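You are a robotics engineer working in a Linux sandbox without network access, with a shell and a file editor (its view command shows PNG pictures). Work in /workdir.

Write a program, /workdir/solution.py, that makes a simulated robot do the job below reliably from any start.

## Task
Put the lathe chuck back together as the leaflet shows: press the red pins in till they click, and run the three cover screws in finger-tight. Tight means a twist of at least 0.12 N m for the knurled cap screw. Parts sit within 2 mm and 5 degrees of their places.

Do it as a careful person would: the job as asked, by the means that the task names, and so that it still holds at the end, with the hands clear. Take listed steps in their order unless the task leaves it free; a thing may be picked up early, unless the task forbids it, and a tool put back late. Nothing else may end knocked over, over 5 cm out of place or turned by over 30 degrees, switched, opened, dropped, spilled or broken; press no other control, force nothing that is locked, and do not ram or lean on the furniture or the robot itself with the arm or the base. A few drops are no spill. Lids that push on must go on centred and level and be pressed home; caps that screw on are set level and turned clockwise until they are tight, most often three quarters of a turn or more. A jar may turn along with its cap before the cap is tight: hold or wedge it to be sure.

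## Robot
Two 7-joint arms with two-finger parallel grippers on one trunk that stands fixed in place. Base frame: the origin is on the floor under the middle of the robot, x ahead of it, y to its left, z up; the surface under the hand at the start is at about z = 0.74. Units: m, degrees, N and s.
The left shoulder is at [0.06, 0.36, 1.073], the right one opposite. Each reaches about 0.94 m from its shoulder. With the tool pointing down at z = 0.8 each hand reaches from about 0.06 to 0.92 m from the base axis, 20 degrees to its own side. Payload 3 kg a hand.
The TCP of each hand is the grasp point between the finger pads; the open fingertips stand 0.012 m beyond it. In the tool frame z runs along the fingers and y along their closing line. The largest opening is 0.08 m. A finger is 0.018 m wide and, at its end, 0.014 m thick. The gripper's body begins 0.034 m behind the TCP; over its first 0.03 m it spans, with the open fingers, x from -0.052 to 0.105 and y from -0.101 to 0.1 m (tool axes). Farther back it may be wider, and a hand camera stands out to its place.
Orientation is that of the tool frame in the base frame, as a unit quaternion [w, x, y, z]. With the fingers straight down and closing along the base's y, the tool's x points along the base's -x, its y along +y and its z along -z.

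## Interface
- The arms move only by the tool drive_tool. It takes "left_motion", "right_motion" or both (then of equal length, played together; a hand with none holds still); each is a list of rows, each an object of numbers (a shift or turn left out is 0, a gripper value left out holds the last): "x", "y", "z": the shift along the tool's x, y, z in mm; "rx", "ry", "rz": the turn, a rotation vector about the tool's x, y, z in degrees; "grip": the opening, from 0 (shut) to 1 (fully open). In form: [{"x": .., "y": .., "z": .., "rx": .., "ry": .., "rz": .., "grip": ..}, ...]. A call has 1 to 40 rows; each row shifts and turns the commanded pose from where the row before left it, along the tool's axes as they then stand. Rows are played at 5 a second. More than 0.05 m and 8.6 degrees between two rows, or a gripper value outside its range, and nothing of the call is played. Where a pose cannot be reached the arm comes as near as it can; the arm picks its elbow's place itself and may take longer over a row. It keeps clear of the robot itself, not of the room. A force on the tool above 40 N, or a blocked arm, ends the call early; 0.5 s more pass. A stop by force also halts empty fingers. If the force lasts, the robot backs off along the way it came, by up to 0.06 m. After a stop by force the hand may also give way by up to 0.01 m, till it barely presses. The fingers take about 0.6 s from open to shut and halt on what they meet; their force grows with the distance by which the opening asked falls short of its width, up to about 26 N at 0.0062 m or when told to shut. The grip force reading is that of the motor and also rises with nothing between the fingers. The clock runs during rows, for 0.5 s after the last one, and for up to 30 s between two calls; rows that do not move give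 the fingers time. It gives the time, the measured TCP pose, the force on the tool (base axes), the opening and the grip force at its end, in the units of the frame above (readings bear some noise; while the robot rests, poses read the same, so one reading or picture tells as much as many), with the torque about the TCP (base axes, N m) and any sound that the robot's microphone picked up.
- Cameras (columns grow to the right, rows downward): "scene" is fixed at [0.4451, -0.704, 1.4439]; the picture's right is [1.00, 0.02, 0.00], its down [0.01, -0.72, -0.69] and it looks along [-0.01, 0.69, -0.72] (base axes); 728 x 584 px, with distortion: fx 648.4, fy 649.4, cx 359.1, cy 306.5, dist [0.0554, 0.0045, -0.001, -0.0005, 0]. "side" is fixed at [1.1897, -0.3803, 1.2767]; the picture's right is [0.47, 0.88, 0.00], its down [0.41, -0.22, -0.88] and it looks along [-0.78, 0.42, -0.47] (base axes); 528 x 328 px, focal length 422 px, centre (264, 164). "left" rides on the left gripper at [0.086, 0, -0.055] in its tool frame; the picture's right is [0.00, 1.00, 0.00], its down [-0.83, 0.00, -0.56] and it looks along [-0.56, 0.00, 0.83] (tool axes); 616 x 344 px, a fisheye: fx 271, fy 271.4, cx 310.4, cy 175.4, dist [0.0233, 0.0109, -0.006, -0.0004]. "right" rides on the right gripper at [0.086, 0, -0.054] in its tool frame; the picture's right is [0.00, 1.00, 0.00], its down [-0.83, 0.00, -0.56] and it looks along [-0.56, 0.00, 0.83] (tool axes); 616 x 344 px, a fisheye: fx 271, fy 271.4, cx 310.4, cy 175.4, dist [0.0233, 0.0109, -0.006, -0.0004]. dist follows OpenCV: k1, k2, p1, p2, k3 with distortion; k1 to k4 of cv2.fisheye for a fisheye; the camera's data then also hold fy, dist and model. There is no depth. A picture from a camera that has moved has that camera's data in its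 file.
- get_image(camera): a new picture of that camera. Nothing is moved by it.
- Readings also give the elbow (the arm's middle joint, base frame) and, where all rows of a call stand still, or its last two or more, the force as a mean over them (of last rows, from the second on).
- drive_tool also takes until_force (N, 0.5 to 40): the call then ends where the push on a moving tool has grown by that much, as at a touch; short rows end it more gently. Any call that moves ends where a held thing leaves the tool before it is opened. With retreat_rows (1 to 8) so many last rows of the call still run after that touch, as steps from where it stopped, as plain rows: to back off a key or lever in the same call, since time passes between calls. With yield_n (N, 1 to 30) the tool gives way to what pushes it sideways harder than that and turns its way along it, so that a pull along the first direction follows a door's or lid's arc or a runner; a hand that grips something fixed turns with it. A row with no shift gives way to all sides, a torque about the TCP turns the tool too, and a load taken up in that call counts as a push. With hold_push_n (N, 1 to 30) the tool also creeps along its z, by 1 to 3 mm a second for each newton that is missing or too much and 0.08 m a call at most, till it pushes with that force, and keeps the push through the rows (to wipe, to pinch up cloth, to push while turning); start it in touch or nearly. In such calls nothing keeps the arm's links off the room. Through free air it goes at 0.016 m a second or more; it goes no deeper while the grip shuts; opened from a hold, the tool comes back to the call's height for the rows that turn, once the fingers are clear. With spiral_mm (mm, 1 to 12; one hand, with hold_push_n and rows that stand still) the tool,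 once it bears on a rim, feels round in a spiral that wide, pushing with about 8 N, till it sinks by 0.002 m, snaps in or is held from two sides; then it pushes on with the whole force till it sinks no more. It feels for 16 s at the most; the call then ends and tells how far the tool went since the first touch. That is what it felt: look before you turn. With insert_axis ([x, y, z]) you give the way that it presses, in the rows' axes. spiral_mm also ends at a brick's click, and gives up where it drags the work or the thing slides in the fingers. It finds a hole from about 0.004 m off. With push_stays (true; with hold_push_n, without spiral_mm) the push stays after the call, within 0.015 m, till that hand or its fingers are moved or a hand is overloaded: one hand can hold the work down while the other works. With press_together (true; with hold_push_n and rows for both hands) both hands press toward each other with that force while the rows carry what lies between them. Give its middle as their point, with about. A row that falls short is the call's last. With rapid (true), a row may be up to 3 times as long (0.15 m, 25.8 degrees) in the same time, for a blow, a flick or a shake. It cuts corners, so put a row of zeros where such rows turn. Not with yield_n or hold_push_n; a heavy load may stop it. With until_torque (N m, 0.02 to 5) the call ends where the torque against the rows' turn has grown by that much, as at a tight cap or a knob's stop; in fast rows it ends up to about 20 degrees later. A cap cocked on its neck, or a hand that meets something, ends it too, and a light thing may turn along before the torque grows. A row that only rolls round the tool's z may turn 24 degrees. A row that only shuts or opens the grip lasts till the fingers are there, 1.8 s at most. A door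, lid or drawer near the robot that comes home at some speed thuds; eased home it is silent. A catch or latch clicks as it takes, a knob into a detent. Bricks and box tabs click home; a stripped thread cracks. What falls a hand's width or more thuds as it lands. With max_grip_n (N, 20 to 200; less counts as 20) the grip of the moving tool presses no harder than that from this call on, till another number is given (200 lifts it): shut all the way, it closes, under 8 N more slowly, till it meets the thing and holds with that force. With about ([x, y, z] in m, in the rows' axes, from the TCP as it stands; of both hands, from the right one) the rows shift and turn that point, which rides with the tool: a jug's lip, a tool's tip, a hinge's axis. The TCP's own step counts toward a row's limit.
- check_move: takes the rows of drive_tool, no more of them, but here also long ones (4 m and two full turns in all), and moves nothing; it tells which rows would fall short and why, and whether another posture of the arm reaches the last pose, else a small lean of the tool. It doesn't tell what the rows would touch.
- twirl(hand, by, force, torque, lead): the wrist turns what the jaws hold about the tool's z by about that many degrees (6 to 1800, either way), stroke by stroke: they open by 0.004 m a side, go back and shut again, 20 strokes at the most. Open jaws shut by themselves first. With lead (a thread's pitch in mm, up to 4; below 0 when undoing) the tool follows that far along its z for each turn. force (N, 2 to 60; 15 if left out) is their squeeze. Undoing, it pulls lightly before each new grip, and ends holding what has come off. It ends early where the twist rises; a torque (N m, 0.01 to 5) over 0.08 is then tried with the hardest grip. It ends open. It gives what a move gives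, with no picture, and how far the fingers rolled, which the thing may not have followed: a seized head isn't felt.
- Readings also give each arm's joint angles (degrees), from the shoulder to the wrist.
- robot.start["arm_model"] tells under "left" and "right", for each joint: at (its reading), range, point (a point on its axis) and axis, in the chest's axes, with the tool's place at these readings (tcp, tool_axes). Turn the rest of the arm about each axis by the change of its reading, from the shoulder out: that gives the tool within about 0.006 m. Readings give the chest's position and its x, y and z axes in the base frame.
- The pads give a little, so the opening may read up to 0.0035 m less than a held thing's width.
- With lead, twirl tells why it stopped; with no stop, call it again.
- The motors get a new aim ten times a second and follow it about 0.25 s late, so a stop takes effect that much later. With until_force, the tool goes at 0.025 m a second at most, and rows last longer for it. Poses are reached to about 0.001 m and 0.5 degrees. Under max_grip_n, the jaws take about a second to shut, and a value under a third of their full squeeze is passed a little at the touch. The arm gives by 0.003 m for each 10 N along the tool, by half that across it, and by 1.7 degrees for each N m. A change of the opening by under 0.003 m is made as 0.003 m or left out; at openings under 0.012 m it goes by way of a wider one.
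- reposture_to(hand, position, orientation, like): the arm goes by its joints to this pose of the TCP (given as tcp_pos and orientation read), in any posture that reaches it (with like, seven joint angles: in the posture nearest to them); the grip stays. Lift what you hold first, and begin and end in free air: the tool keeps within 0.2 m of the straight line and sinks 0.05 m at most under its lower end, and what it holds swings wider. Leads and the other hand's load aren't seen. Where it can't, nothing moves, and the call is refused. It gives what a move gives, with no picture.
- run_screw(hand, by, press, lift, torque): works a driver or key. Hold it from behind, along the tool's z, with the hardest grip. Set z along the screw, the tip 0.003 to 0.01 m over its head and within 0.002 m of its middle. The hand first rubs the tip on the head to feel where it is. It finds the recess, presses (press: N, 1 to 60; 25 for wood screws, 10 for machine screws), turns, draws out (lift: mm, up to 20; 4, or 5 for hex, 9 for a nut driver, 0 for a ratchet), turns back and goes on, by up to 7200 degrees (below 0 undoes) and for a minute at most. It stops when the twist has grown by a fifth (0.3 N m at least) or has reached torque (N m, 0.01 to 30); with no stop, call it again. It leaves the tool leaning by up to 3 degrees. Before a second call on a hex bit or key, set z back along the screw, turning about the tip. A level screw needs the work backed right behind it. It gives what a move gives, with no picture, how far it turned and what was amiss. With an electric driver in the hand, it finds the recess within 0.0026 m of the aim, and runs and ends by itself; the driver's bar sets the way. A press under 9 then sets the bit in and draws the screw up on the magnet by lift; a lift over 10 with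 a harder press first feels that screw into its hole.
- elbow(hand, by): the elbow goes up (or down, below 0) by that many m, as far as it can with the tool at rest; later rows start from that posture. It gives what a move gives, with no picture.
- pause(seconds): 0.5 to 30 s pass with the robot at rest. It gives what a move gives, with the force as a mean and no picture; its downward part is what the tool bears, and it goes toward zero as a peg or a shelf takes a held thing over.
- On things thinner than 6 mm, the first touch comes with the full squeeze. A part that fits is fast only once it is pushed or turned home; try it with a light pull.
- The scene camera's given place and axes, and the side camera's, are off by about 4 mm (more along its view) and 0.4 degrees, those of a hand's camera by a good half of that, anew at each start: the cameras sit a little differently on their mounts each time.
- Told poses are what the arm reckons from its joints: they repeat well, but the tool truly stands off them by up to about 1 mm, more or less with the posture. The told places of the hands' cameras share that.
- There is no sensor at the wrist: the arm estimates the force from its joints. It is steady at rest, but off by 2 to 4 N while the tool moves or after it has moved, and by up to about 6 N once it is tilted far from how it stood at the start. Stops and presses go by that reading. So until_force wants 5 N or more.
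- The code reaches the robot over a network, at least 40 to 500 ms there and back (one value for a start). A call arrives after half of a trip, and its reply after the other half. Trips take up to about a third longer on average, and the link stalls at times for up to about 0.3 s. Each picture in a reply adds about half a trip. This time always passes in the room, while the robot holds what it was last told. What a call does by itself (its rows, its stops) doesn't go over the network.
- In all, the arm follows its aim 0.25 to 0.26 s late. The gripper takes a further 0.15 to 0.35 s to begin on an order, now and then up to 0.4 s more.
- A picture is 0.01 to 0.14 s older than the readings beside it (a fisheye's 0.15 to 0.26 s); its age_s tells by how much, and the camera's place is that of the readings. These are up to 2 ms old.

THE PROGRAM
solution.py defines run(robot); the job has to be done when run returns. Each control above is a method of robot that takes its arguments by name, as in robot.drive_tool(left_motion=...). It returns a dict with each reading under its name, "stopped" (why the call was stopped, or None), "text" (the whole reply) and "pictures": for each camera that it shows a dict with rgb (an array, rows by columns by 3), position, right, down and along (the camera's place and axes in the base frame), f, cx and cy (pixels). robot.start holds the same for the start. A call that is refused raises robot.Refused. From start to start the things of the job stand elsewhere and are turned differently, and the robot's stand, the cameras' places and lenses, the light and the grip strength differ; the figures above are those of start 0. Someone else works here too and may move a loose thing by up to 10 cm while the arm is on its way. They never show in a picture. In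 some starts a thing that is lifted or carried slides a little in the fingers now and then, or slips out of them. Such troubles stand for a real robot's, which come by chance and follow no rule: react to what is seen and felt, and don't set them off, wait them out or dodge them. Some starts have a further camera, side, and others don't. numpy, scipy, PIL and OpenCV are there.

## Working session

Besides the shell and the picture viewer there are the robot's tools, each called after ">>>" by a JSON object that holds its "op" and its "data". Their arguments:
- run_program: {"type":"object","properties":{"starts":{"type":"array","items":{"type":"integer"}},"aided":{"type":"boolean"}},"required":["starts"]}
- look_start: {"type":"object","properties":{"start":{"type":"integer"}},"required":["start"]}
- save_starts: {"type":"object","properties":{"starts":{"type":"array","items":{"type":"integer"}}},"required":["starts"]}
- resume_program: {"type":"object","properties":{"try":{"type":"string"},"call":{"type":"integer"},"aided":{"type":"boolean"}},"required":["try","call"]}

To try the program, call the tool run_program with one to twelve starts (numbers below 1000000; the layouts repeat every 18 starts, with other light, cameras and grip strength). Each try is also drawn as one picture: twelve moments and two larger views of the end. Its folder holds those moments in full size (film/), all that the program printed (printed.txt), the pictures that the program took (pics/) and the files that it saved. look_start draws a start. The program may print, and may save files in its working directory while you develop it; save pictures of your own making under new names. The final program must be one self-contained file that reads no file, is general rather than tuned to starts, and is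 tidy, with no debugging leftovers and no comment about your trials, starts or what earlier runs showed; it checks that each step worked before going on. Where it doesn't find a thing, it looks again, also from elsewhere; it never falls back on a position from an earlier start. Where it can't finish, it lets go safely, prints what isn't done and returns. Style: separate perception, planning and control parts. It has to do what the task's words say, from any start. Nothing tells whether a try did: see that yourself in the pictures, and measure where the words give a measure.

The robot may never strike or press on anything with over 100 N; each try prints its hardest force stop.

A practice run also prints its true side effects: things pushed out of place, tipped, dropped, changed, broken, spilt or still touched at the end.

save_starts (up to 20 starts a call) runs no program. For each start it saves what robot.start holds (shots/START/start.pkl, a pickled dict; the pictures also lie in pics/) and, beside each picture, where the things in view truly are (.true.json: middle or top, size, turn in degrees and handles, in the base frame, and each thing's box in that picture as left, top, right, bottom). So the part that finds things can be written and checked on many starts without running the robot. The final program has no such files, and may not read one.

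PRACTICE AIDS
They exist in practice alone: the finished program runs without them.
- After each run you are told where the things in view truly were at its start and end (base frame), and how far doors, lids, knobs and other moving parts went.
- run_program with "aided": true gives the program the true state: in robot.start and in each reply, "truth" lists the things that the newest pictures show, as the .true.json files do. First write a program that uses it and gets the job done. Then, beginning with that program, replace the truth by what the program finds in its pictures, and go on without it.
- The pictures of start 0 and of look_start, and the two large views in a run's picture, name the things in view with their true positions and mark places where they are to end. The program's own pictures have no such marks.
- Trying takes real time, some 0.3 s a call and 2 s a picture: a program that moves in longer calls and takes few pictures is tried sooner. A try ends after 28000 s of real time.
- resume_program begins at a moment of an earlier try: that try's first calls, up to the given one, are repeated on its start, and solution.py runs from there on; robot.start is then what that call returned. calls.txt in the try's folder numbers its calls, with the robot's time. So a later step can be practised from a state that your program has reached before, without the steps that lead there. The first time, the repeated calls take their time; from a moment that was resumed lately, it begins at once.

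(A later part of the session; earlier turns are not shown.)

>>> {"op": "run_program", "data": {"starts": [14400,14401,14402,14403,14404,14405,14406,14407,14408,14409,14410,14411]}}

```text
start 14400: the program ran to its end; ended at 1400 s after 662 calls; force stops 1, the hardest at 40 N; side effects: none; picture: runs/041_start14400/film.png
truly, at the start (base frame, m): scroll gear middle [0.609, 0.278, 0.752], turned 50.0 degrees; thrust ring middle [0.364, 0.267, 0.744], turned 50.0 degrees; back cover middle [0.561, 0.497, 0.75], turned -104.0 degrees; pinion middle [0.37, -0.135, 0.761], turned -77.0 degrees; pinion middle [0.384, -0.198, 0.761], turned -77.0 degrees; pinion middle [0.399, -0.262, 0.761], turned -77.0 degrees; retaining pin middle [0.571, -0.294, 0.746], turned -95.0 degrees; knurled cap screw middle [0.669, 0.166, 0.748], turned 59.0 degrees; retaining pin middle [0.684, -0.002, 0.746], turned -132.0 degrees; knurled cap screw middle [0.357, -0.034, 0.748], turned 94.0 degrees; retaining pin middle [0.64, -0.072, 0.746], turned -151.0 degrees; knurled cap screw middle [0.487, -0.352, 0.748], turned 40.0 degrees; parts block middle [0.427, -0.188, 0.749], turned -77.0 degrees; leaflet middle [0.845, 0.052, 0.873], turned -80.0 degrees
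truly, at the end (base frame, m): scroll gear middle [0.52, 0.1, 0.786], turned 20.0 degrees; thrust ring middle [0.52, 0.1, 0.802], turned -71.0 degrees; back cover middle [0.524, 0.108, 0.817], turned 150.0 degrees; pinion middle [0.495, 0.143, 0.794], turned -151.0 degrees; pinion middle [0.495, 0.058, 0.794], turned -30.0 degrees; pinion middle [0.569, 0.1, 0.794], turned 90.0 degrees; retaining pin middle [0.58, 0.1, 0.81], turned -58.0 degrees; knurled cap screw middle [0.46, 0.1, 0.813], turned -32.0 degrees; retaining pin middle [0.49, 0.152, 0.81], turned 118.0 degrees; knurled cap screw middle [0.55, 0.048, 0.813], turned -68.0 degrees; retaining pin middle [0.49, 0.048, 0.81], turned -88.0 degrees; knurled cap screw middle [0.55, 0.152, 0.813], turned -38.0 degrees; parts block middle [0.427, -0.188, 0.749], turned -77.0 degrees
The chuck is together: the pins are pressed home and the screws are tight.

start 14401: the program ran to its end; ended at 1195 s after 631 calls; force stops 1, the hardest at 40 N; side effects: none; picture: runs/041_start14401/film.png
truly, at the start (base frame, m): scroll gear middle [0.424, 0.203, 0.752], turned -180.0 degrees; thrust ring middle [0.67, 0.182, 0.744], turned -40.0 degrees; back cover middle [0.513, 0.383, 0.75], turned 122.0 degrees; pinion middle [0.557, -0.104, 0.761], turned -78.0 degrees; pinion middle [0.57, -0.168, 0.761], turned -78.0 degrees; pinion middle [0.584, -0.232, 0.761], turned -78.0 degrees; retaining pin middle [0.491, -0.222, 0.746], turned -30.0 degrees; knurled cap screw middle [0.703, 0.093, 0.748], turned 94.0 degrees; retaining pin middle [0.431, 0.07, 0.746], turned -166.0 degrees; knurled cap screw middle [0.405, -0.085, 0.748], turned 84.0 degrees; retaining pin middle [0.394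, 0.013, 0.746], turned -167.0 degrees; knurled cap screw middle [0.391, -0.202, 0.748], turned -59.0 degrees; parts block middle [0.613, -0.159, 0.749], turned -78.0 degrees; leaflet middle [0.872, 0.158, 0.873], turned -103.0 degrees
truly, at the end (base frame, m): scroll gear middle [0.57, 0.1, 0.786], turned 2.0 degrees; thrust ring middle [0.57, 0.1, 0.802], turned -99.0 degrees; back cover middle [0.575, 0.093, 0.817], turned 30.0 degrees; pinion middle [0.545, 0.143, 0.794], turned -150.0 degrees; pinion middle [0.545, 0.058, 0.794], turned -30.0 degrees; pinion middle [0.619, 0.1, 0.794], turned 90.0 degrees; retaining pin middle [0.63, 0.1, 0.81], turned 92.0 degrees; knurled cap screw middle [0.51, 0.1, 0.813], turned -48.0 degrees; retaining pin middle [0.54, 0.152, 0.81], turned 121.0 degrees; knurled cap screw middle [0.6, 0.048, 0.813], turned -74.0 degrees; retaining pin middle [0.54, 0.048, 0.81], turned -62.0 degrees; knurled cap screw middle [0.6, 0.152, 0.813], turned -48.0 degrees
The chuck is together: the pins are pressed home and the screws are tight.

start 14402: the program ran to its end; ended at 1191 s after 622 calls; force stops 0; side effects: none; picture: runs/041_start14402/film.png
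truly, at the start (base frame, m): scroll gear middle [0.607, 0.175, 0.752], turned -33.0 degrees; thrust ring middle [0.468, 0.189, 0.744], turned -67.0 degrees; back cover middle [0.508, 0.328, 0.75], turned 92.0 degrees; pinion middle [0.542, -0.162, 0.761], turned -86.0 degrees; pinion middle [0.546, -0.227, 0.761], turned -86.0 degrees; pinion middle [0.551, -0.292, 0.761], turned -86.0 degrees; retaining pin middle [0.378, 0.043, 0.746], turned -8.0 degrees; knurled cap screw middle [0.334, 0.118, 0.748], turned 76.0 degrees; retaining pin middle [0.366, -0.103, 0.746], turned -86.0 degrees; knurled cap screw middle [0.361, -0.012, 0.748], turned -131.0 degrees; retaining pin middle [0.357, -0.298, 0.746], turned -129.0 degrees; knurled cap screw middle [0.421, -0.198, 0.748], turned -36.0 degrees; parts block middle [0.59, -0.224, 0.749], turned -86.0 degrees; leaflet middle [0.808, 0.155, 0.873], turned -86.0 degrees
truly, at the end (base frame, m): thrust ring middle [0.52, 0.05, 0.802], turned -97.0 degrees; back cover middle [0.524, 0.043, 0.817], turned 30.0 degrees; pinion middle [0.495, 0.093, 0.794], turned -149.0 degrees; pinion middle [0.495, 0.008, 0.794], turned -29.0 degrees; pinion middle [0.569, 0.05, 0.794], turned 90.0 degrees; retaining pin middle [0.49, 0.102, 0.81], turned 72.0 degrees; knurled cap screw middle [0.55, -0.002, 0.813], turned -63.0 degrees; retaining pin middle [0.49, -0.002, 0.81], turned 63.0 degrees; knurled cap screw middle [0.46, 0.05, 0.813], turned -79.0 degrees; retaining pin middle [0.58, 0.05, 0.81], turned -139.0 degrees; knurled cap screw middle [0.55, 0.102, 0.813], turned -69.0 degrees; parts block middle [0.59, -0.224, 0.749], turned -86.0 degrees
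The chuck is together: the pins are pressed home and the screws are tight.

start 14403: the program ran to its end; ended at 1279 s after 651 calls; force stops 3, the hardest at 44 N; side effects: none; picture: runs/041_start14403/film.png
truly, at the start (base frame, m): scroll gear middle [0.558, 0.192, 0.752], turned 62.0 degrees; thrust ring middle [0.303, 0.059, 0.744], turned -169.0 degrees; back cover middle [0.433, 0.389, 0.75], turned -172.0 degrees; pinion middle [0.45, -0.155, 0.761], turned -90.0 degrees; pinion middle [0.45, -0.22, 0.761], turned -90.0 degrees; pinion middle [0.45, -0.285, 0.761], turned -90.0 degrees; retaining pin middle [0.343, -0.259, 0.746], turned -94.0 degrees; knurled cap screw middle [0.467, -0.366, 0.748], turned -84.0 degrees; retaining pin middle [0.587, -0.07, 0.746], turned 143.0 degrees; knurled cap screw middle [0.326, -0.085, 0.748], turned -101.0 degrees; retaining pin middle [0.312, -0.15, 0.746], turned -56.0 degrees; knurled cap screw middle [0.62, 0.03, 0.748], turned -130.0 degrees; leaflet middle [0.767, 0.131, 0.873], turned -92.0 degrees; parts block middle [0.494, -0.22, 0.749], turned -90.0 degrees
truly, at the end (base frame, m): thrust ring middle [0.47, 0.05, 0.802], turned -168.0 degrees; back cover middle [0.474, 0.043, 0.817], turned 30.0 degrees; pinion middle [0.445, 0.093, 0.794], turned -150.0 degrees; pinion middle [0.445, 0.008, 0.794], turned -30.0 degrees; pinion middle [0.519, 0.05, 0.794], turned 90.0 degrees; retaining pin middle [0.53, 0.05, 0.81], turned 90.0 degrees; knurled cap screw middle [0.5, 0.102, 0.813], turned -58.0 degrees; retaining pin middle [0.44, 0.102, 0.81], turned -109.0 degrees; knurled cap screw middle [0.5, -0.002, 0.813], turned -89.0 degrees; retaining pin middle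 [0.44, -0.002, 0.81], turned 88.0 degrees; knurled cap screw middle [0.41, 0.05, 0.813], turned -54.0 degrees; parts block middle [0.494, -0.22, 0.749], turned -90.0 degrees
The chuck is together: the pins are pressed home and the screws are tight.

start 14404: the program ran to its end; ended at 1196 s after 608 calls; force stops 3, the hardest at 61 N; side effects: none; picture: runs/041_start14404/film.png
truly, at the start (base frame, m): scroll gear middle [0.475, 0.141, 0.752], turned -11.0 degrees; thrust ring middle [0.39, -0.046, 0.744], turned -42.0 degrees; back cover middle [0.701, 0.335, 0.75], turned -33.0 degrees; pinion middle [0.52, -0.19, 0.761], turned -91.0 degrees; pinion middle [0.519, -0.255, 0.761], turned -91.0 degrees; pinion middle [0.518, -0.32, 0.761], turned -91.0 degrees; retaining pin middle [0.68, -0.283, 0.746], turned -80.0 degrees; knurled cap screw middle [0.382, -0.191, 0.748], turned 141.0 degrees; retaining pin middle [0.469, -0.087, 0.746], turned 176.0 degrees; knurled cap screw middle [0.776, -0.301, 0.748], turned -125.0 degrees; retaining pin middle [0.503, -0.402, 0.746], turned -103.0 degrees; knurled cap screw middle [0.723, -0.382, 0.748], turned -119.0 degrees; parts block middle [0.563, -0.256, 0.749], turned -91.0 degrees; leaflet middle [0.836, -0.014, 0.873], turned -92.0 degrees
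truly, at the end (base frame, m): scroll gear middle [0.57, 0.0, 0.786], turned -44.0 degrees; thrust ring middle [0.57, 0.0, 0.802], turned -71.0 degrees; back cover middle [0.562, 0.0, 0.817], turned -90.0 degrees; pinion middle [0.619, 0.0, 0.794], turned 90.0 degrees; pinion middle [0.545, 0.043, 0.794], turned -150.0 degrees; pinion middle [0.545, -0.042, 0.794], turned -30.0 degrees; retaining pin middle [0.54, 0.052, 0.81], turned 91.0 degrees; knurled cap screw middle [0.6, 0.052, 0.813], turned -72.0 degrees; retaining pin middle [0.63, 0.0, 0.81], turned 89.0 degrees; knurled cap screw middle [0.51, 0.0, 0.813], turned -74.0 degrees; retaining pin middle [0.54, -0.052, 0.81], turned 61.0 degrees; knurled cap screw middle [0.6, -0.052, 0.813], turned -61.0 degrees; parts block middle [0.563, -0.256, 0.749], turned -91.0 degrees
The chuck is together: the pins are pressed home and the screws are tight.

start 14405: the program ran to its end; ended at 1327 s after 711 calls; force stops 1, the hardest at 45 N; side effects: none; picture: runs/041_start14405/film.png
truly, at the start (base frame, m): scroll gear middle [0.325, 0.02, 0.752], turned -155.0 degrees; thrust ring middle [0.442, 0.186, 0.744], turned -177.0 degrees; back cover middle [0.476, 0.33, 0.75], turned -179.0 degrees; pinion middle [0.427, -0.3, 0.761], turned -85.0 degrees; pinion middle [0.432, -0.365, 0.761], turned -85.0 degrees; pinion middle [0.438, -0.429, 0.761], turned -85.0 degrees; retaining pin middle [0.551, -0.171, 0.746], turned -47.0 degrees; knurled cap screw middle [0.313, -0.33, 0.748], turned -13.0 degrees; retaining pin middle [0.307, -0.119, 0.746], turned -26.0 degrees; knurled cap screw middle [0.589, -0.398, 0.747], turned 28.0 degrees; retaining pin middle [0.353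, -0.13, 0.746], turned 165.0 degrees; knurled cap screw middle [0.675, -0.242, 0.748], turned 79.0 degrees; leaflet middle [0.707, 0.027, 0.873], turned -82.0 degrees; parts block middle [0.476, -0.361, 0.749], turned -85.0 degrees
truly, at the end (base frame, m): scroll gear middle [0.47, -0.05, 0.786], turned 84.0 degrees; thrust ring middle [0.47, -0.05, 0.802], turned 88.0 degrees; back cover middle [0.475, -0.057, 0.817], turned 29.0 degrees; pinion middle [0.445, -0.007, 0.794], turned -150.0 degrees; pinion middle [0.445, -0.092, 0.794], turned -30.0 degrees; pinion middle [0.519, -0.05, 0.794], turned 90.0 degrees; retaining pin middle [0.44, -0.102, 0.81], turned 41.0 degrees; knurled cap screw middle [0.5, -0.102, 0.813], turned -89.0 degrees; retaining pin middle [0.53, -0.05, 0.81], turned 120.0 degrees; knurled cap screw middle [0.5, 0.002, 0.813], turned 60.0 degrees; retaining pin middle [0.44, 0.002, 0.81], turned -61.0 degrees; knurled cap screw middle [0.41, -0.05, 0.813], turned -99.0 degrees; parts block middle [0.476, -0.361, 0.749], turned -85.0 degrees
The chuck is together: the pins are pressed home and the screws are tight.

start 14406: the program ran to its end; ended at 1482 s after 720 calls; force stops 3, the hardest at 119 N; side effects: none; picture: runs/041_start14406/film.png
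truly, at the start (base frame, m): scroll gear middle [0.678, 0.209, 0.752], turned 56.0 degrees; thrust ring middle [0.487, 0.233, 0.744], turned -150.0 degrees; back cover middle [0.663, 0.407, 0.75], turned 126.0 degrees; pinion middle [0.618, -0.155, 0.761], turned -92.0 degrees; pinion middle [0.616, -0.22, 0.761], turned -92.0 degrees; pinion middle [0.614, -0.285, 0.761], turned -92.0 degrees; retaining pin middle [0.457, 0.046, 0.746], turned -94.0 degrees; knurled cap screw middle [0.741, 0.017, 0.748], turned -176.0 degrees; retaining pin middle [0.522, -0.179, 0.746], turned 140.0 degrees; knurled cap screw middle [0.879, -0.324, 0.748], turned 141.0 degrees; retaining pin middle [0.771, -0.073, 0.746], turned -10.0 degrees; knurled cap screw middle [0.7, -0.079, 0.748], turned 57.0 degrees; parts block middle [0.66, -0.221, 0.749], turned -92.0 degrees
truly, at the end (base frame, m): scroll gear middle [0.62, 0.05, 0.786], turned 146.0 degrees; thrust ring middle [0.62, 0.05, 0.802], turned 119.0 degrees; back cover middle [0.625, 0.057, 0.817], turned 149.0 degrees; pinion middle [0.595, 0.093, 0.794], turned -150.0 degrees; pinion middle [0.595, 0.008, 0.794], turned -30.0 degrees; pinion middle [0.669, 0.05, 0.794], turned 90.0 degrees; retaining pin middle [0.59, 0.102, 0.81], turned 71.0 degrees; knurled cap screw middle [0.56, 0.05, 0.813], turned -74.0 degrees; retaining pin middle [0.68, 0.05, 0.81], turned 152.0 degrees; knurled cap screw middle [0.65, -0.002, 0.813], turned -80.0 degrees; retaining pin middle [0.59, -0.002, 0.81], turned 86.0 degrees; knurled cap screw middle [0.65, 0.102, 0.813], turned -36.0 degrees
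Setback with the screw: a move of the right hand was stopped: stopped (right hand): the force on the tool passed its limit at 119 N (the readings are from after the stop); the commanded pose is now the measured one.
The chuck is together: the pins are pressed home and the screws are tight.

start 14407: the program ran to its end; ended at 1447 s after 744 calls; force stops 1, the hardest at 52 N; side effects: none; picture: runs/041_start14407/film.png
truly, at the start (base frame, m): scroll gear middle [0.568, 0.301, 0.752], turned -74.0 degrees; thrust ring middle [0.347, 0.107, 0.744], turned -62.0 degrees; back cover middle [0.371, 0.348, 0.75], turned -1.0 degrees; pinion middle [0.41, -0.178, 0.761], turned -88.0 degrees; pinion middle [0.412, -0.243, 0.761], turned -88.0 degrees; pinion middle [0.415, -0.308, 0.761], turned -88.0 degrees; retaining pin middle [0.428, -0.073, 0.756], turned -101.0 degrees; knurled cap screw middle [0.584, -0.09, 0.748], turned 49.0 degrees; retaining pin middle [0.476, 0.135, 0.746], turned 0.0 degrees; knurled cap screw middle [0.384, -0.09, 0.748], turned 41.0 degrees; retaining pin middle [0.609, 0.053, 0.746], turned -157.0 degrees; knurled cap screw middle [0.578, -0.14, 0.748], turned -51.0 degrees; parts block middle [0.456, -0.241, 0.749], turned -88.0 degrees; leaflet middle [0.759, 0.119, 0.873], turned -95.0 degrees
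truly, at the end (base frame, m): scroll gear middle [0.47, 0.0, 0.786], turned -134.0 degrees; thrust ring middle [0.47, 0.0, 0.802], turned 174.0 degrees; back cover middle [0.474, -0.007, 0.817], turned 30.0 degrees; pinion middle [0.445, 0.043, 0.794], turned -151.0 degrees; pinion middle [0.445, -0.043, 0.794], turned -30.0 degrees; pinion middle [0.519, 0.0, 0.794], turned 90.0 degrees; retaining pin middle [0.44, 0.052, 0.81], turned -123.0 degrees; knurled cap screw middle [0.5, -0.052, 0.813], turned -89.0 degrees; retaining pin middle [0.44, -0.052, 0.81], turned 81.0 degrees; knurled cap screw middle [0.41, 0.0, 0.813], turned -86.0 degrees; retaining pin middle [0.53, 0.0, 0.81], turned -141.0 degrees; knurled cap screw middle [0.5, 0.052, 0.813], turned -74.0 degrees; parts block middle [0.456, -0.241, 0.749], turned -88.0 degrees
Setback with the thrust ring: it has been moved.
The chuck is together: the pins are pressed home and the screws are tight.

start 14408: the program ran to its end; ended at 1427 s after 759 calls; force stops 1, the hardest at 44 N; side effects: none; picture: runs/041_start14408/film.png
truly, at the start (base frame, m): scroll gear middle [0.487, 0.28, 0.752], turned 111.0 degrees; thrust ring middle [0.293, 0.288, 0.744], turned -18.0 degrees; back cover middle [0.396, 0.47, 0.75], turned -69.0 degrees; pinion middle [0.42, -0.122, 0.761], turned -90.0 degrees; pinion middle [0.421, -0.187, 0.761], turned -90.0 degrees; pinion middle [0.421, -0.252, 0.761], turned -90.0 degrees; retaining pin middle [0.327, 0.023, 0.746], turned -71.0 degrees; knurled cap screw middle [0.593, -0.115, 0.748], turned -149.0 degrees; retaining pin middle [0.584, -0.071, 0.746], turned 150.0 degrees; knurled cap screw middle [0.47, -0.033, 0.748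], turned -127.0 degrees; retaining pin middle [0.333, 0.116, 0.746], turned -140.0 degrees; knurled cap screw middle [0.618, -0.194, 0.748], turned 91.0 degrees; leaflet middle [0.767, 0.171, 0.873], turned -89.0 degrees; parts block middle [0.464, -0.187, 0.749], turned -90.0 degrees; cutting fluid bottle middle [1.035, -0.21, 0.961], turned 90.0 degrees
truly, at the end (base frame, m): scroll gear middle [0.47, 0.1, 0.786], turned 51.0 degrees; thrust ring middle [0.47, 0.1, 0.802], turned -19.0 degrees; back cover middle [0.474, 0.107, 0.817], turned 150.0 degrees; pinion middle [0.519, 0.1, 0.794], turned 90.0 degrees; pinion middle [0.445, 0.143, 0.794], turned -151.0 degrees; pinion middle [0.446, 0.058, 0.794], turned -30.0 degrees; retaining pin middle [0.44, 0.152, 0.81], turned -130.0 degrees; knurled cap screw middle [0.41, 0.1, 0.813], turned -124.0 degrees; retaining pin middle [0.44, 0.048, 0.81], turned 62.0 degrees; knurled cap screw middle [0.5, 0.152, 0.813], turned -51.0 degrees; retaining pin middle [0.53, 0.1, 0.81], turned -101.0 degrees; knurled cap screw middle [0.5, 0.048, 0.813], turned -65.0 degrees; parts block middle [0.464, -0.187, 0.749], turned -90.0 degrees
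Setback with the pinion: the pinion slipped out of the fingers.
Setback with the red pin: the red pin slipped out of the fingers.
Setback with the red pin: it has been moved.
Setback with the screw: the screw slipped out of the fingers.
The chuck is together: the pins are pressed home and the screws are tight.

start 14409: the program ran to its end; ended at 1828 s after 847 calls; force stops 0; side effects: none; picture: runs/041_start14409/film.png
truly, at the start (base frame, m): scroll gear middle [0.505, 0.285, 0.752], turned 5.0 degrees; thrust ring middle [0.371, 0.107, 0.744], turned -154.0 degrees; back cover middle [0.513, 0.478, 0.75], turned -128.0 degrees; pinion middle [0.436, -0.087, 0.761], turned -102.0 degrees; pinion middle [0.422, -0.151, 0.761], turned -102.0 degrees; pinion middle [0.408, -0.214, 0.761], turned -102.0 degrees; retaining pin middle [0.639, 0.129, 0.746], turned -59.0 degrees; knurled cap screw middle [0.741, -0.158, 0.748], turned -25.0 degrees; retaining pin middle [0.398, 0.036, 0.746], turned -154.0 degrees; knurled cap screw middle [0.397, -0.032, 0.751], turned 134.0 degrees; retaining pin middle [0.798, -0.153, 0.746], turned 82.0 degrees; knurled cap screw middle [0.476, -0.051, 0.752], turned 0.0 degrees; parts block middle [0.465, -0.16, 0.749], turned -102.0 degrees; leaflet middle [0.786, 0.206, 0.873], turned -90.0 degrees
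truly, at the end (base frame, m): scroll gear middle [0.52, 0.1, 0.786], turned 117.0 degrees; thrust ring middle [0.52, 0.1, 0.802], turned 88.0 degrees; back cover middle [0.524, 0.107, 0.817], turned 150.0 degrees; pinion middle [0.569, 0.1, 0.794], turned 90.0 degrees; pinion middle [0.495, 0.143, 0.794], turned -150.0 degrees; pinion middle [0.495, 0.058, 0.794], turned -30.0 degrees; retaining pin middle [0.58, 0.1, 0.81], turned 172.0 degrees; knurled cap screw middle [0.55, 0.048, 0.813], turned -61.0 degrees; retaining pin middle [0.49, 0.152, 0.81], turned 147.0 degrees; knurled cap screw middle [0.55, 0.152, 0.813], turned 144.0 degrees; retaining pin middle [0.49, 0.048, 0.81], turned -53.0 degrees; knurled cap screw middle [0.46, 0.1, 0.813], turned -15.0 degrees; parts block middle [0.465, -0.16, 0.749], turned -102.0 degrees
Setback with the pinion: the pinion slipped out of the fingers.
Setback with the screw: the screw slipped out of the fingers.
Setback with the screw: the screw slipped out of the fingers.
The chuck is together: the pins are pressed home and the screws are tight.

start 14410: the program ran to its end; ended at 1495 s after 782 calls; force stops 1, the hardest at 62 N; side effects: none; picture: runs/041_start14410/film.png
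truly, at the start (base frame, m): scroll gear middle [0.387, 0.12, 0.752], turned -92.0 degrees; thrust ring middle [0.421, 0.297, 0.744], turned -72.0 degrees; back cover middle [0.583, 0.177, 0.75], turned 48.0 degrees; pinion middle [0.5, -0.205, 0.761], turned -90.0 degrees; pinion middle [0.5, -0.27, 0.761], turned -90.0 degrees; pinion middle [0.5, -0.335, 0.761], turned -90.0 degrees; retaining pin middle [0.81, -0.276, 0.746], turned 101.0 degrees; knurled cap screw middle [0.527, -0.422, 0.748], turned 36.0 degrees; retaining pin middle [0.375, 0.029, 0.746], turned -119.0 degrees; knurled cap screw middle [0.47, -0.127, 0.748], turned -122.0 degrees; retaining pin middle [0.415, -0.276, 0.746], turned -154.0 degrees; knurled cap screw middle [0.64, -0.107, 0.748], turned 59.0 degrees; parts block middle [0.544, -0.27, 0.749], turned -90.0 degrees; leaflet middle [0.818, -0.011, 0.873], turned -81.0 degrees
truly, at the end (base frame, m): scroll gear middle [0.52, 0.0, 0.786], turned -128.0 degrees; thrust ring middle [0.52, 0.0, 0.802], turned 81.0 degrees; back cover middle [0.524, -0.007, 0.817], turned 30.0 degrees; pinion middle [0.495, 0.043, 0.794], turned -150.0 degrees; pinion middle [0.569, 0.0, 0.794], turned 90.0 degrees; pinion middle [0.495, -0.042, 0.794], turned -30.0 degrees; retaining pin middle [0.58, 0.0, 0.81], turned -142.0 degrees; knurled cap screw middle [0.55, 0.052, 0.813], turned -51.0 degrees; retaining pin middle [0.49, 0.052, 0.81], turned 85.0 degrees; knurled cap screw middle [0.46, 0.0, 0.813], turned -81.0 degrees; retaining pin middle [0.49, -0.052, 0.81], turned -115.0 degrees; knurled cap screw middle [0.55, -0.052, 0.813], turned -91.0 degrees; parts block middle [0.544, -0.27, 0.749], turned -90.0 degrees
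Setback with the scroll gear: it has been moved.
Setback with the pinion: the pinion slipped out of the fingers.
Setback with the red pin: the red pin slipped out of the fingers.
Setback with the screw: the screw slipped out of the fingers.
Setback with the screw: the screw slipped out of the fingers.
The chuck is together: the pins are pressed home and the screws are tight.

start 14411: the program ran to its end; ended at 1286 s after 661 calls; force stops 1, the hardest at 43 N; side effects: none; picture: runs/041_start14411/film.png
truly, at the start (base frame, m): scroll gear middle [0.439, 0.219, 0.752], turned 175.0 degrees; thrust ring middle [0.611, 0.138, 0.744], turned 11.0 degrees; back cover middle [0.546, 0.434, 0.75], turned 170.0 degrees; pinion middle [0.446, -0.172, 0.761], turned -90.0 degrees; pinion middle [0.445, -0.237, 0.761], turned -90.0 degrees; pinion middle [0.445, -0.302, 0.761], turned -90.0 degrees; retaining pin middle [0.64, -0.131, 0.746], turned -104.0 degrees; knurled cap screw middle [0.37, -0.068, 0.748], turned 21.0 degrees; retaining pin middle [0.474, -0.343, 0.756], turned -129.0 degrees; knurled cap screw middle [0.681, -0.199, 0.748], turned -174.0 degrees; retaining pin middle [0.339, -0.18, 0.746], turned 157.0 degrees; knurled cap screw middle [0.504, -0.421, 0.748], turned -177.0 degrees; parts block middle [0.489, -0.238, 0.749], turned -90.0 degrees; leaflet middle [0.782, 0.116, 0.873], turned -97.0 degrees
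truly, at the end (base frame, m): scroll gear middle [0.47, 0.05, 0.786], turned 145.0 degrees; thrust ring middle [0.47, 0.05, 0.802], turned -109.0 degrees; back cover middle [0.475, 0.042, 0.817], turned 30.0 degrees; pinion middle [0.445, 0.093, 0.794], turned -150.0 degrees; pinion middle [0.445, 0.008, 0.794], turned -30.0 degrees; pinion middle [0.519, 0.05, 0.794], turned 90.0 degrees; retaining pin middle [0.44, 0.102, 0.81], turned 88.0 degrees; knurled cap screw middle [0.41, 0.05, 0.813], turned -61.0 degrees; retaining pin middle [0.53, 0.05, 0.81], turned -70.0 degrees; knurled cap screw middle [0.5, -0.002, 0.813], turned -78.0 degrees; retaining pin middle [0.44, -0.002, 0.81], turned 88.0 degrees; knurled cap screw middle [0.5, 0.102, 0.813], turned -77.0 degrees; parts block middle [0.489, -0.237, 0.749], turned -90.0 degrees
truly, parts that move: spray bottle trigger turns from 0 (shut) to 20 (open) degrees: -0 at the start, -0 to -0 on the way, -0 at the end
Setback with the scroll gear: it has been moved.
The chuck is together: the pins are pressed home and the screws are tight.
```

```bash
cd /workdir; ls runs/041_start14406 runs/041_start14406/film; cat runs/041_start14406/printed.txt; grep -n -i "stop" runs/041_start14406/calls.txt | head; wc -l runs/041_start14406/calls.txt; head -5 runs/041_start14406/calls.txt
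```

```text
runs/041_start14406:
calls.txt
film
film.png
pics
printed.txt
solution.py

runs/041_start14406/film:
00_0s.png
01_49s.png
02_103s.png
03_145s.png
04_240s.png
05_337s.png
06_527s.png
07_729s.png
08_903s.png
09_1058s.png
10_1306s.png
11_1482s.png
Setback with the screw: a move of the right hand was stopped: stopped (right hand): the force on the tool passed its limit at 119 N (the readings are from after the stop); the commanded pose is now the measured one.
The chuck is together: the pins are pressed home and the screws are tight.
720 runs/041_start14406/calls.txt
1 1.2 s drive_tool
2 2.8 s reposture_to
3 4.3 s reposture_to
4 4.6 s get_image
5 7.5 s reposture_to
```

View /workdir/runs/041_start14406/film.png

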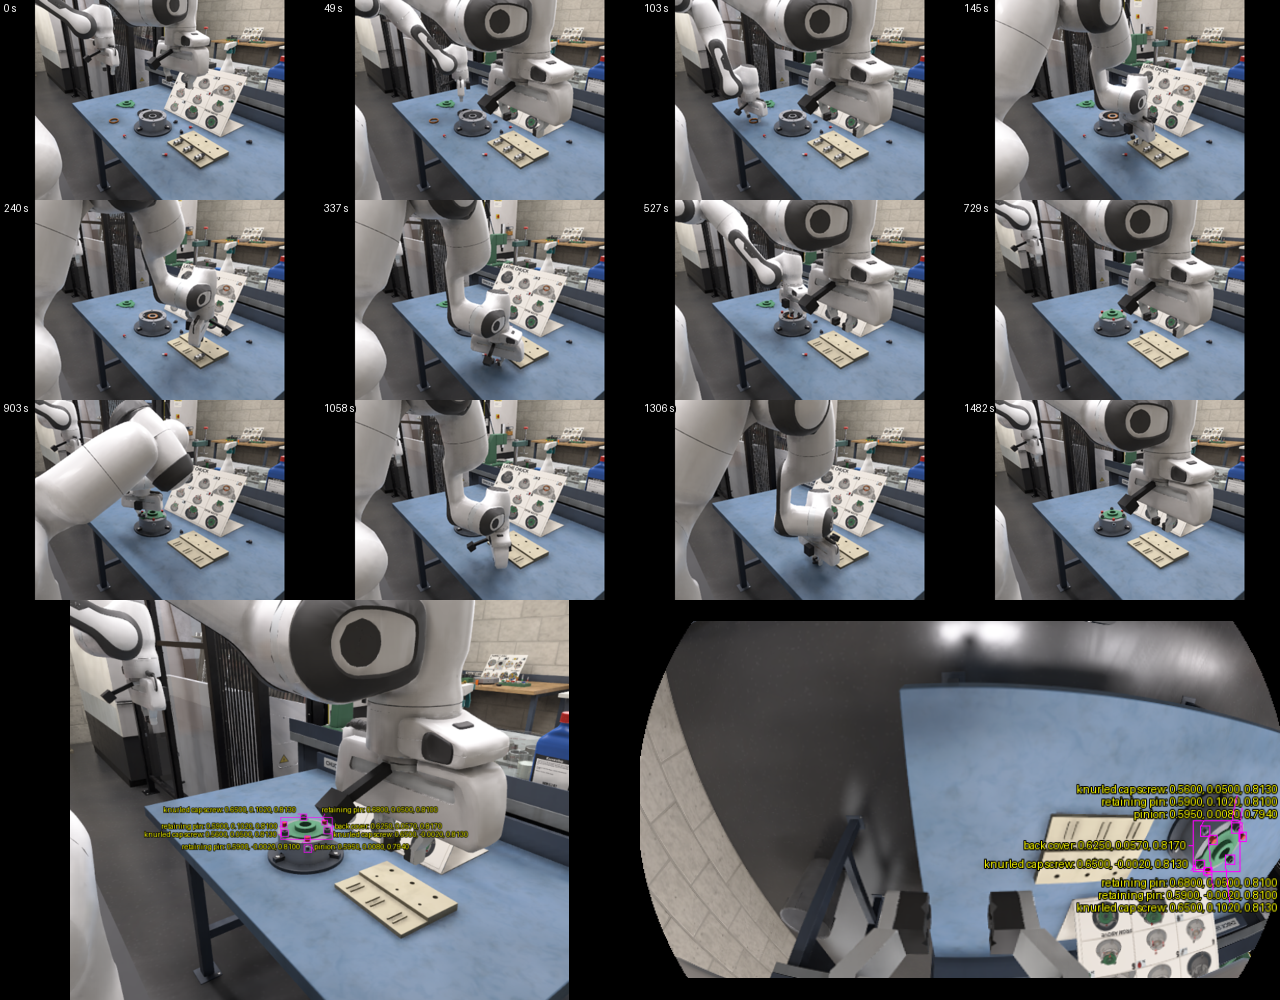

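```bash
cd /workdir && awk '$2>700' runs/041_start14406/calls.txt | awk '{printf "%s:%s:%s ", $1,$2,substr($4,1,5)} END {print ""}' | fold -w 220; ls runs/041_start14406/pics | wc -l; ls runs/041_start14406/pics | tail -80 | grep png | tr '\n' ' '
```

```text
345:701.4:repos 346:701.7:get_i 347:705.1:repos 348:705.4:get_i 349:711.2:repos 350:713.0:drive 351:716.9:repos 352:717.2:get_i 353:720.6:repos 354:720.9:get_i 355:729.4:repos 356:733.0:repos 357:733.3:get_i 358:735.0:dr
ive 359:740.2:repos 360:741.7:drive 361:742.0:get_i 362:746.9:drive 363:749.2:drive 364:755.3:repos 365:757.5:drive 366:757.7:get_i 367:760.4:drive 368:762.3:drive 369:763.7:drive 370:765.0:drive 371:768.9:check 372:776.
8:drive 373:779.6:drive 374:780.8:drive 375:781.9:drive 376:783.7:drive 377:785.2:drive 378:786.8:repos 379:787.1:get_i 380:790.5:repos 381:790.7:get_i 382:793.8:drive 383:797.1:repos 384:797.3:get_i 385:799.8:drive 386:
801.9:drive 387:803.3:drive 388:804.4:drive 389:806.0:check 390:812.9:drive 391:814.5:drive 392:817.5:repos 393:819.3:drive 394:819.5:get_i 395:821.1:drive 396:821.4:get_i 397:823.0:drive 398:825.4:drive 399:826.5:drive 
400:827.9:drive 401:829.6:drive 402:832.0:drive 403:835.9:repos 404:837.3:check 405:846.2:drive 406:846.4:check 407:847.8:drive 408:848.0:get_i 409:849.3:drive 410:850.5:drive 411:852.3:drive 412:853.8:drive 413:857.4:dr
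ive 414:858.8:drive 415:860.0:drive 416:861.5:drive 417:863.5:drive 418:865.0:drive 419:866.1:drive 420:867.5:drive 421:869.0:drive 422:870.3:drive 423:871.7:drive 424:874.4:drive 425:876.0:drive 426:879.0:drive 427:880.
1:drive 428:881.2:drive 429:882.6:drive 430:885.4:drive 431:887.5:drive 432:890.4:drive 433:891.6:drive 434:892.7:drive 435:894.0:drive 436:897.0:drive 437:898.6:drive 438:901.5:drive 439:902.9:drive 440:906.0:drive 441:
907.3:drive 442:910.3:drive 443:911.4:drive 444:912.8:drive 445:915.5:drive 446:916.9:drive 447:919.8:drive 448:921.1:drive 449:924.7:drive 450:926.0:drive 451:927.4:drive 452:928.7:drive 453:931.8:drive 454:933.2:drive 
455:934.3:drive 456:935.7:drive 457:938.6:drive 458:939.9:drive 459:941.1:drive 460:942.4:drive 461:946.0:drive 462:947.6:drive 463:948.5:drive 464:949.9:drive 465:953.4:drive 466:954.7:drive 467:955.9:drive 468:957.0:dr
ive 469:958.4:drive 470:961.9:drive 471:963.3:drive 472:965.2:drive 473:966.6:drive 474:968.1:drive 475:969.9:repos 476:971.5:drive 477:975.3:repos 478:977.2:drive 479:979.9:repos 480:980.1:get_i 481:983.7:repos 482:983.
9:get_i 483:987.6:repos 484:990.3:repos 485:990.5:get_i 486:994.1:repos 487:994.4:get_i 488:1000.4:repos 489:1000.7:get_i 490:1005.1:repos 491:1006.4:drive 492:1006.6:get_i 493:1011.8:drive 494:1016.4:repos 495:1016.6:ge
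t_i 496:1019.3:drive 497:1021.2:drive 498:1022.6:drive 499:1023.7:drive 500:1025.3:check 501:1032.6:drive 502:1035.6:drive 503:1036.9:drive 504:1038.2:drive 505:1039.8:drive 506:1041.5:drive 507:1042.9:repos 508:1043.2:g
et_i 509:1046.6:repos 510:1046.8:get_i 511:1050.3:drive 512:1055.6:repos 513:1055.8:get_i 514:1058.5:drive 515:1060.4:drive 516:1061.7:drive 517:1062.9:drive 518:1064.6:check 519:1072.5:drive 520:1073.9:drive 521:1077.1:
repos 522:1078.8:drive 523:1079.1:get_i 524:1080.7:drive 525:1083.3:drive 526:1084.6:drive 527:1085.8:drive 528:1087.5:drive 529:1090.0:drive 530:1094.3:repos 531:1095.5:check 532:1101.0:drive 533:1101.2:get_i 534:1102.5
:drive 535:1103.7:drive 536:1104.8:drive 537:1106.8:drive 538:1117.1:drive 539:1118.8:drive 540:1120.0:drive 541:1121.3:drive 542:1123.7:drive 543:1125.3:drive 544:1126.5:drive 545:1127.8:drive 546:1130.8:drive 547:1132.
1:drive 548:1133.5:drive 549:1136.2:drive 550:1137.8:drive 551:1140.8:drive 552:1142.1:drive 553:1144.8:drive 554:1146.2:drive 555:1149.3:drive 556:1150.4:drive 557:1153.5:drive 558:1155.6:drive 559:1158.7:drive 560:1160
.0:drive 561:1161.2:drive 562:1164.3:drive 563:1165.5:drive 564:1168.6:drive 565:1170.0:drive 566:1172.7:drive 567:1174.0:drive 568:1177.0:drive 569:1178.1:drive 570:1179.3:drive 571:1183.2:drive 572:1184.8:drive 573:118
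6.2:drive 574:1187.5:drive 575:1190.6:drive 576:1192.1:drive 577:1193.3:drive 578:1194.6:drive 579:1197.7:drive 580:1199.0:drive 581:1200.2:drive 582:1203.7:drive 583:1205.0:drive 584:1206.0:drive 585:1207.1:drive 586:12
08.3:drive 587:1209.6:drive 588:1213.2:drive 589:1214.5:drive 590:1215.6:drive 591:1216.8:drive 592:1218.1:drive 593:1221.7:drive 594:1223.0:drive 595:1224.3:drive 596:1225.5:drive 597:1229.0:drive 598:1230.7:drive 599:1
232.0:drive 600:1233.4:drive 601:1236.9:drive 602:1238.5:drive 603:1239.9:drive 604:1241.4:drive 605:1245.0:drive 606:1246.3:drive 607:1247.2:drive 608:1248.6:drive 609:1252.1:drive 610:1253.5:drive 611:1254.6:drive 612:
1255.9:drive 613:1259.5:drive 614:1261.1:drive 615:1263.2:drive 616:1266.3:repos 617:1267.9:drive 618:1271.5:repos 619:1271.8:get_i 620:1275.9:repos 621:1276.2:get_i 622:1285.2:drive 623:1286.8:repos 624:1287.0:get_i 625
:1289.7:drive 626:1291.8:drive 627:1293.2:drive 628:1294.5:drive 629:1296.0:check 630:1301.7:drive 631:1304.6:drive 632:1305.9:drive 633:1307.2:drive 634:1308.7:drive 635:1310.3:drive 636:1312.3:repos 637:1312.5:get_i 63
8:1315.9:repos 639:1316.2:get_i 640:1319.7:drive 641:1322.2:repos 642:1322.4:get_i 643:1325.1:drive 644:1327.0:drive 645:1328.3:drive 646:1329.5:drive 647:1330.5:check 648:1337.5:drive 649:1340.8:repos 650:1342.5:drive 6
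51:1342.7:get_i 652:1344.5:drive 653:1347.0:drive 654:1348.4:drive 655:1349.5:drive 656:1351.2:drive 657:1353.7:drive 658:1358.1:repos 659:1359.5:check 660:1365.8:drive 661:1366.1:get_i 662:1367.4:drive 663:1368.6:drive 
664:1369.7:drive 665:1371.7:drive 666:1372.8:drive 667:1380.0:drive 668:1381.1:drive 669:1382.5:drive 670:1383.9:drive 671:1386.0:drive 672:1387.5:drive 673:1388.7:drive 674:1390.0:drive 675:1392.9:drive 676:1394.3:drive
 677:1395.8:drive 678:1398.5:drive 679:1400.6:drive 680:1403.5:drive 681:1404.7:drive 682:1405.8:drive 683:1407.2:drive 684:1409.9:drive 685:1411.6:drive 686:1414.5:drive 687:1415.8:drive 688:1418.6:drive 689:1420.2:driv
e 690:1423.0:drive 691:1424.3:drive 692:1427.0:drive 693:1428.7:drive 694:1431.6:drive 695:1432.9:drive 696:1435.7:drive 697:1437.2:drive 698:1440.0:drive 699:1441.1:drive 700:1442.5:drive 701:1446.4:drive 702:1447.7:dri
ve 703:1449.1:drive 704:1450.4:drive 705:1453.6:drive 706:1455.1:drive 707:1456.2:drive 708:1457.6:drive 709:1460.5:drive 710:1461.9:drive 711:1463.0:drive 712:1464.3:drive 713:1467.9:drive 714:1469.5:drive 715:1470.5:dr
ive 716:1471.8:drive 717:1475.4:drive 718:1477.0:drive 719:1478.5:drive 720:1481.6:repos 
180
328_right.png 339_left.png 350_left.png 371_left.png 373_left.png 376_left.png 384_left.png 393_left.png 395_left.png 399_right.png 401_right.png 405_left.png 409_left.png 414_left.png 428_left.png 430_left.png 433_left.png 444_right.png 446_right.png 458_right.png 533_left.png 535_left.png 538_right.png 540_right.png 542_right.png 546_right.png 549_right.png 562_right.png 564_right.png 567_right.png 578_left.png 588_left.png 677_right.png 679_right.png 682_right.png 696_right.png 698_right.png 701_right.png 710_left.png 720_left.png 
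```

```bash
cd /workdir && cat src/h_control.py
```

```text
# ======================================================================================================
# Control: one arm's moves, grip and camera
# ======================================================================================================

class Link:
    """The robot, and its latest readings."""

    def __init__(self, robot):
        self.robot, self.reply = robot, robot.start

    def heard(self, sound):
        return any(line.startswith("heard") and sound in line for line in self.reply["text"].splitlines())

    def in_reach(self, **motion):
        with suppress(self.robot.Refused):
            return "every row is in reach" in self.robot.check_move(**motion)["text"]
        return False

    def call(self, tool, **arguments):
        try:
            self.reply = getattr(self.robot, tool)(**arguments)
        except self.robot.Refused as refusal:
            raise NoWay("the robot refused a move: %s" % refusal) from refusal
        return self.reply


class Arm:
    def __init__(self, link, planner, side, kinematics):
        self.link, self.planner, self.side, self.kinematics = link, planner, side, kinematics
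        self.sign, self.other, self.parked = 1 if side == "left" else -1, None, False
        self.mount, self.mount_score = CAMERA_MOUNT, 0.0
        self.chuck = None  # the chuck's pose by this arm's own reckoning
        self.load = None  # (shape, pose in the tool's frame) of what it holds
        self.way_out = []  # poses through which it can leave the tight place it is in

    def reading(self, name):
        return np.array(self.link.reply["%s_%s" % (self.side, name)], float)

    @property
    def tool(self):
        w, x, y, z = self.reading("orientation")
        return frame(Rotation.from_quat([x, y, z, w]).as_matrix(), 1000 * self.reading("tcp_pos"))

    @property
    def joints(self):
        return self.reading("joint angles")

    @property
    def opening(self):
        return 1000 * float(self.reading("width"))

    def look(self):
        picture = self.link.robot.get_image(camera=self.side)["pictures"][self.side]
        return View(picture, self.tool, self.mount, self.opening)

    def call(self, tool, **arguments):
        """Runs one of the robot's moves, and tells why it was stopped, if it was."""
        self.parked = False
        stopped = self.link.call(tool, **arguments)["stopped"]
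        for arm in (self, self.other):
            if arm.load and (arm.opening < 2.5 or "(%s hand): the held thing left" % arm.side in (stopped or "")):
                shape, arm.load = arm.load[0], None
                raise Lost("the %s slipped out of the fingers" % shape.name)
        return stopped

    def drive(self, rows, **options):
        return self.call("drive_tool", **{self.side + "_motion": rows}, **options)

    def grip(self, opening):
        if abs(opening - self.opening) > 1.5:
            self.drive([{"grip": float(np.clip(opening / FULL_OPENING, 0, 1))}])

    def close_on(self, width):
        """Shuts the fingers, and tells whether they hold something of this width, or of any if it is None."""
        self.grip(0)
        return self.opening > 2.5 if width is None else -3.2 < self.opening - width < 1

    def release(self, opening):
        """Lets go; tells what twist about the vertical went off the hand. The torque reading drifts while the arm
        moves, but not while only the fingers do."""
        self.load, before = None, self.reading("ft_torque")
        self.grip(opening)
        return (before - self.reading("ft_torque"))[2]

    def rows_through(self, poses):
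        steps = [difference(a, b) for a, b in zip([self.tool] + list(poses), poses)]
        return [dict(zip(("x", "y", "z", "rx", "ry", "rz"), map(float, step))) for step in steps]

    def rows_to(self, goal, step):
        return self.rows_through(in_steps(self.tool, goal, step)) + [{}]

    def unhindered(self, stopped):
        if stopped:
            raise Setback("a move of the %s hand was stopped: %s" % (self.side, stopped))

    def move(self, goal, step=25.0):
        """A straight move through free air."""
        self.unhindered(self.drive(self.rows_to(goal, step)))

    def carry(self, goal):
        """Takes the load to the goal by a low way, gently; tells whether the arm could go such a way."""
        way = self.planner.low_way(self, goal)
        poses = [pose for a, b in zip([self.tool] + way, way) for pose in in_steps(a, b, 1.2 * CARRY_STEP)]
        for first in range(0, len(poses), 39):
            rows = self.rows_through(poses[first:first + 39]) + [{}]
            if not self.link.in_reach(**{self.side + "_motion": rows}):
                return False
            self.unhindered(self.drive(rows))
        return np.abs(difference(self.tool, goal)).max() < 3

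    def settle(self, goal, within=0.8):
        """Moves to a goal nearby and works off what error is left."""
        for gain in (1, 0.7, 0.7):
            error = difference(self.tool, goal)
            if np.linalg.norm(error[:3]) < within and np.linalg.norm(error[3:]) < 0.7 * within:
                break
            self.move(self.tool @ motion(gain * error), 15)

    def feel(self, goal, force, step=3.0):
        """Moves towards the goal until it meets this force; tells how far short of the goal it ended."""
        way, short = unit(place(goal) - place(self.tool)), np.inf
        for _ in range(4):
            stopped = self.drive(self.rows_to(goal, step), until_force=force)
            before, short = short, float((place(goal) - place(self.tool)) @ way)
            if not stopped or short < 1 or before - short < 0.8:
                break
        return short

    def search(self, way, force, width):
        """Presses along a direction of the base frame and feels round in a spiral for the hole."""
        self.drive([{}] * 4, hold_push_n=force, spiral_mm=width, insert_axis=list(map(float, way @ self.tool[:3, :3])))

    def withdraw(self):
        while self.way_out:
            self.move(self.way_out.pop(0), 15)

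    def reposture(self, pose, joints):
        x, y, z, w = map(float, Rotation.from_matrix(pose[:3, :3]).as_quat())
        self.unhindered(self.call("reposture_to", hand=self.side, position=list(map(float, place(pose) / 1000)),
                                  orientation=[w, x, y, z], like=list(map(float, joints))))

    def travel(self, goal):
        """Goes to a pose by a planned route, and by another one if the robot refuses that."""
        if self.load and self.carry(goal):
            return
        refused = []
        while len(refused) < 8:
            stops, leg = self.planner.route(self, goal, refused), np.zeros((2, 7))
            try:
                for pose, joints in stops:
                    if joints is not None:
                        leg = np.array([self.joints, joints])
                        self.reposture(pose, joints)
                    elif np.abs(difference(self.tool, pose)).max() > 3:
                        self.move(pose)
                return
            except NoWay:
                refused.append(leg)
        raise NoWay("the robot refuses every way for the %s hand" % self.side)

    def travel_to_any(self, goals):
        for goal in goals:
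            with suppress(NoWay):
                return self.travel(goal)
        raise NoWay("the %s hand cannot get there" % self.side)

    def park(self):
        if not self.parked:
            self.travel(downward(vector(400, 470 * self.sign, 1050), 180))
            self.parked = True

    def take_turn(self):
        """Has the other hand make room; if this one hems it in, this one leaves first."""
        try:
            self.other.park()
        except NoWay:
            self.park()
            self.other.park()

    def close_views(self, target, distances, ignore=()):
        """Two pictures of a place from different sides."""
        self.take_turn()
        self.grip(FULL_OPENING)
        views = []
        for _ in range(2):
            self.travel_to_any(self.planner.viewpoints(self, target, views, distances, ignore))
            views.append(self.look())
        return views
```

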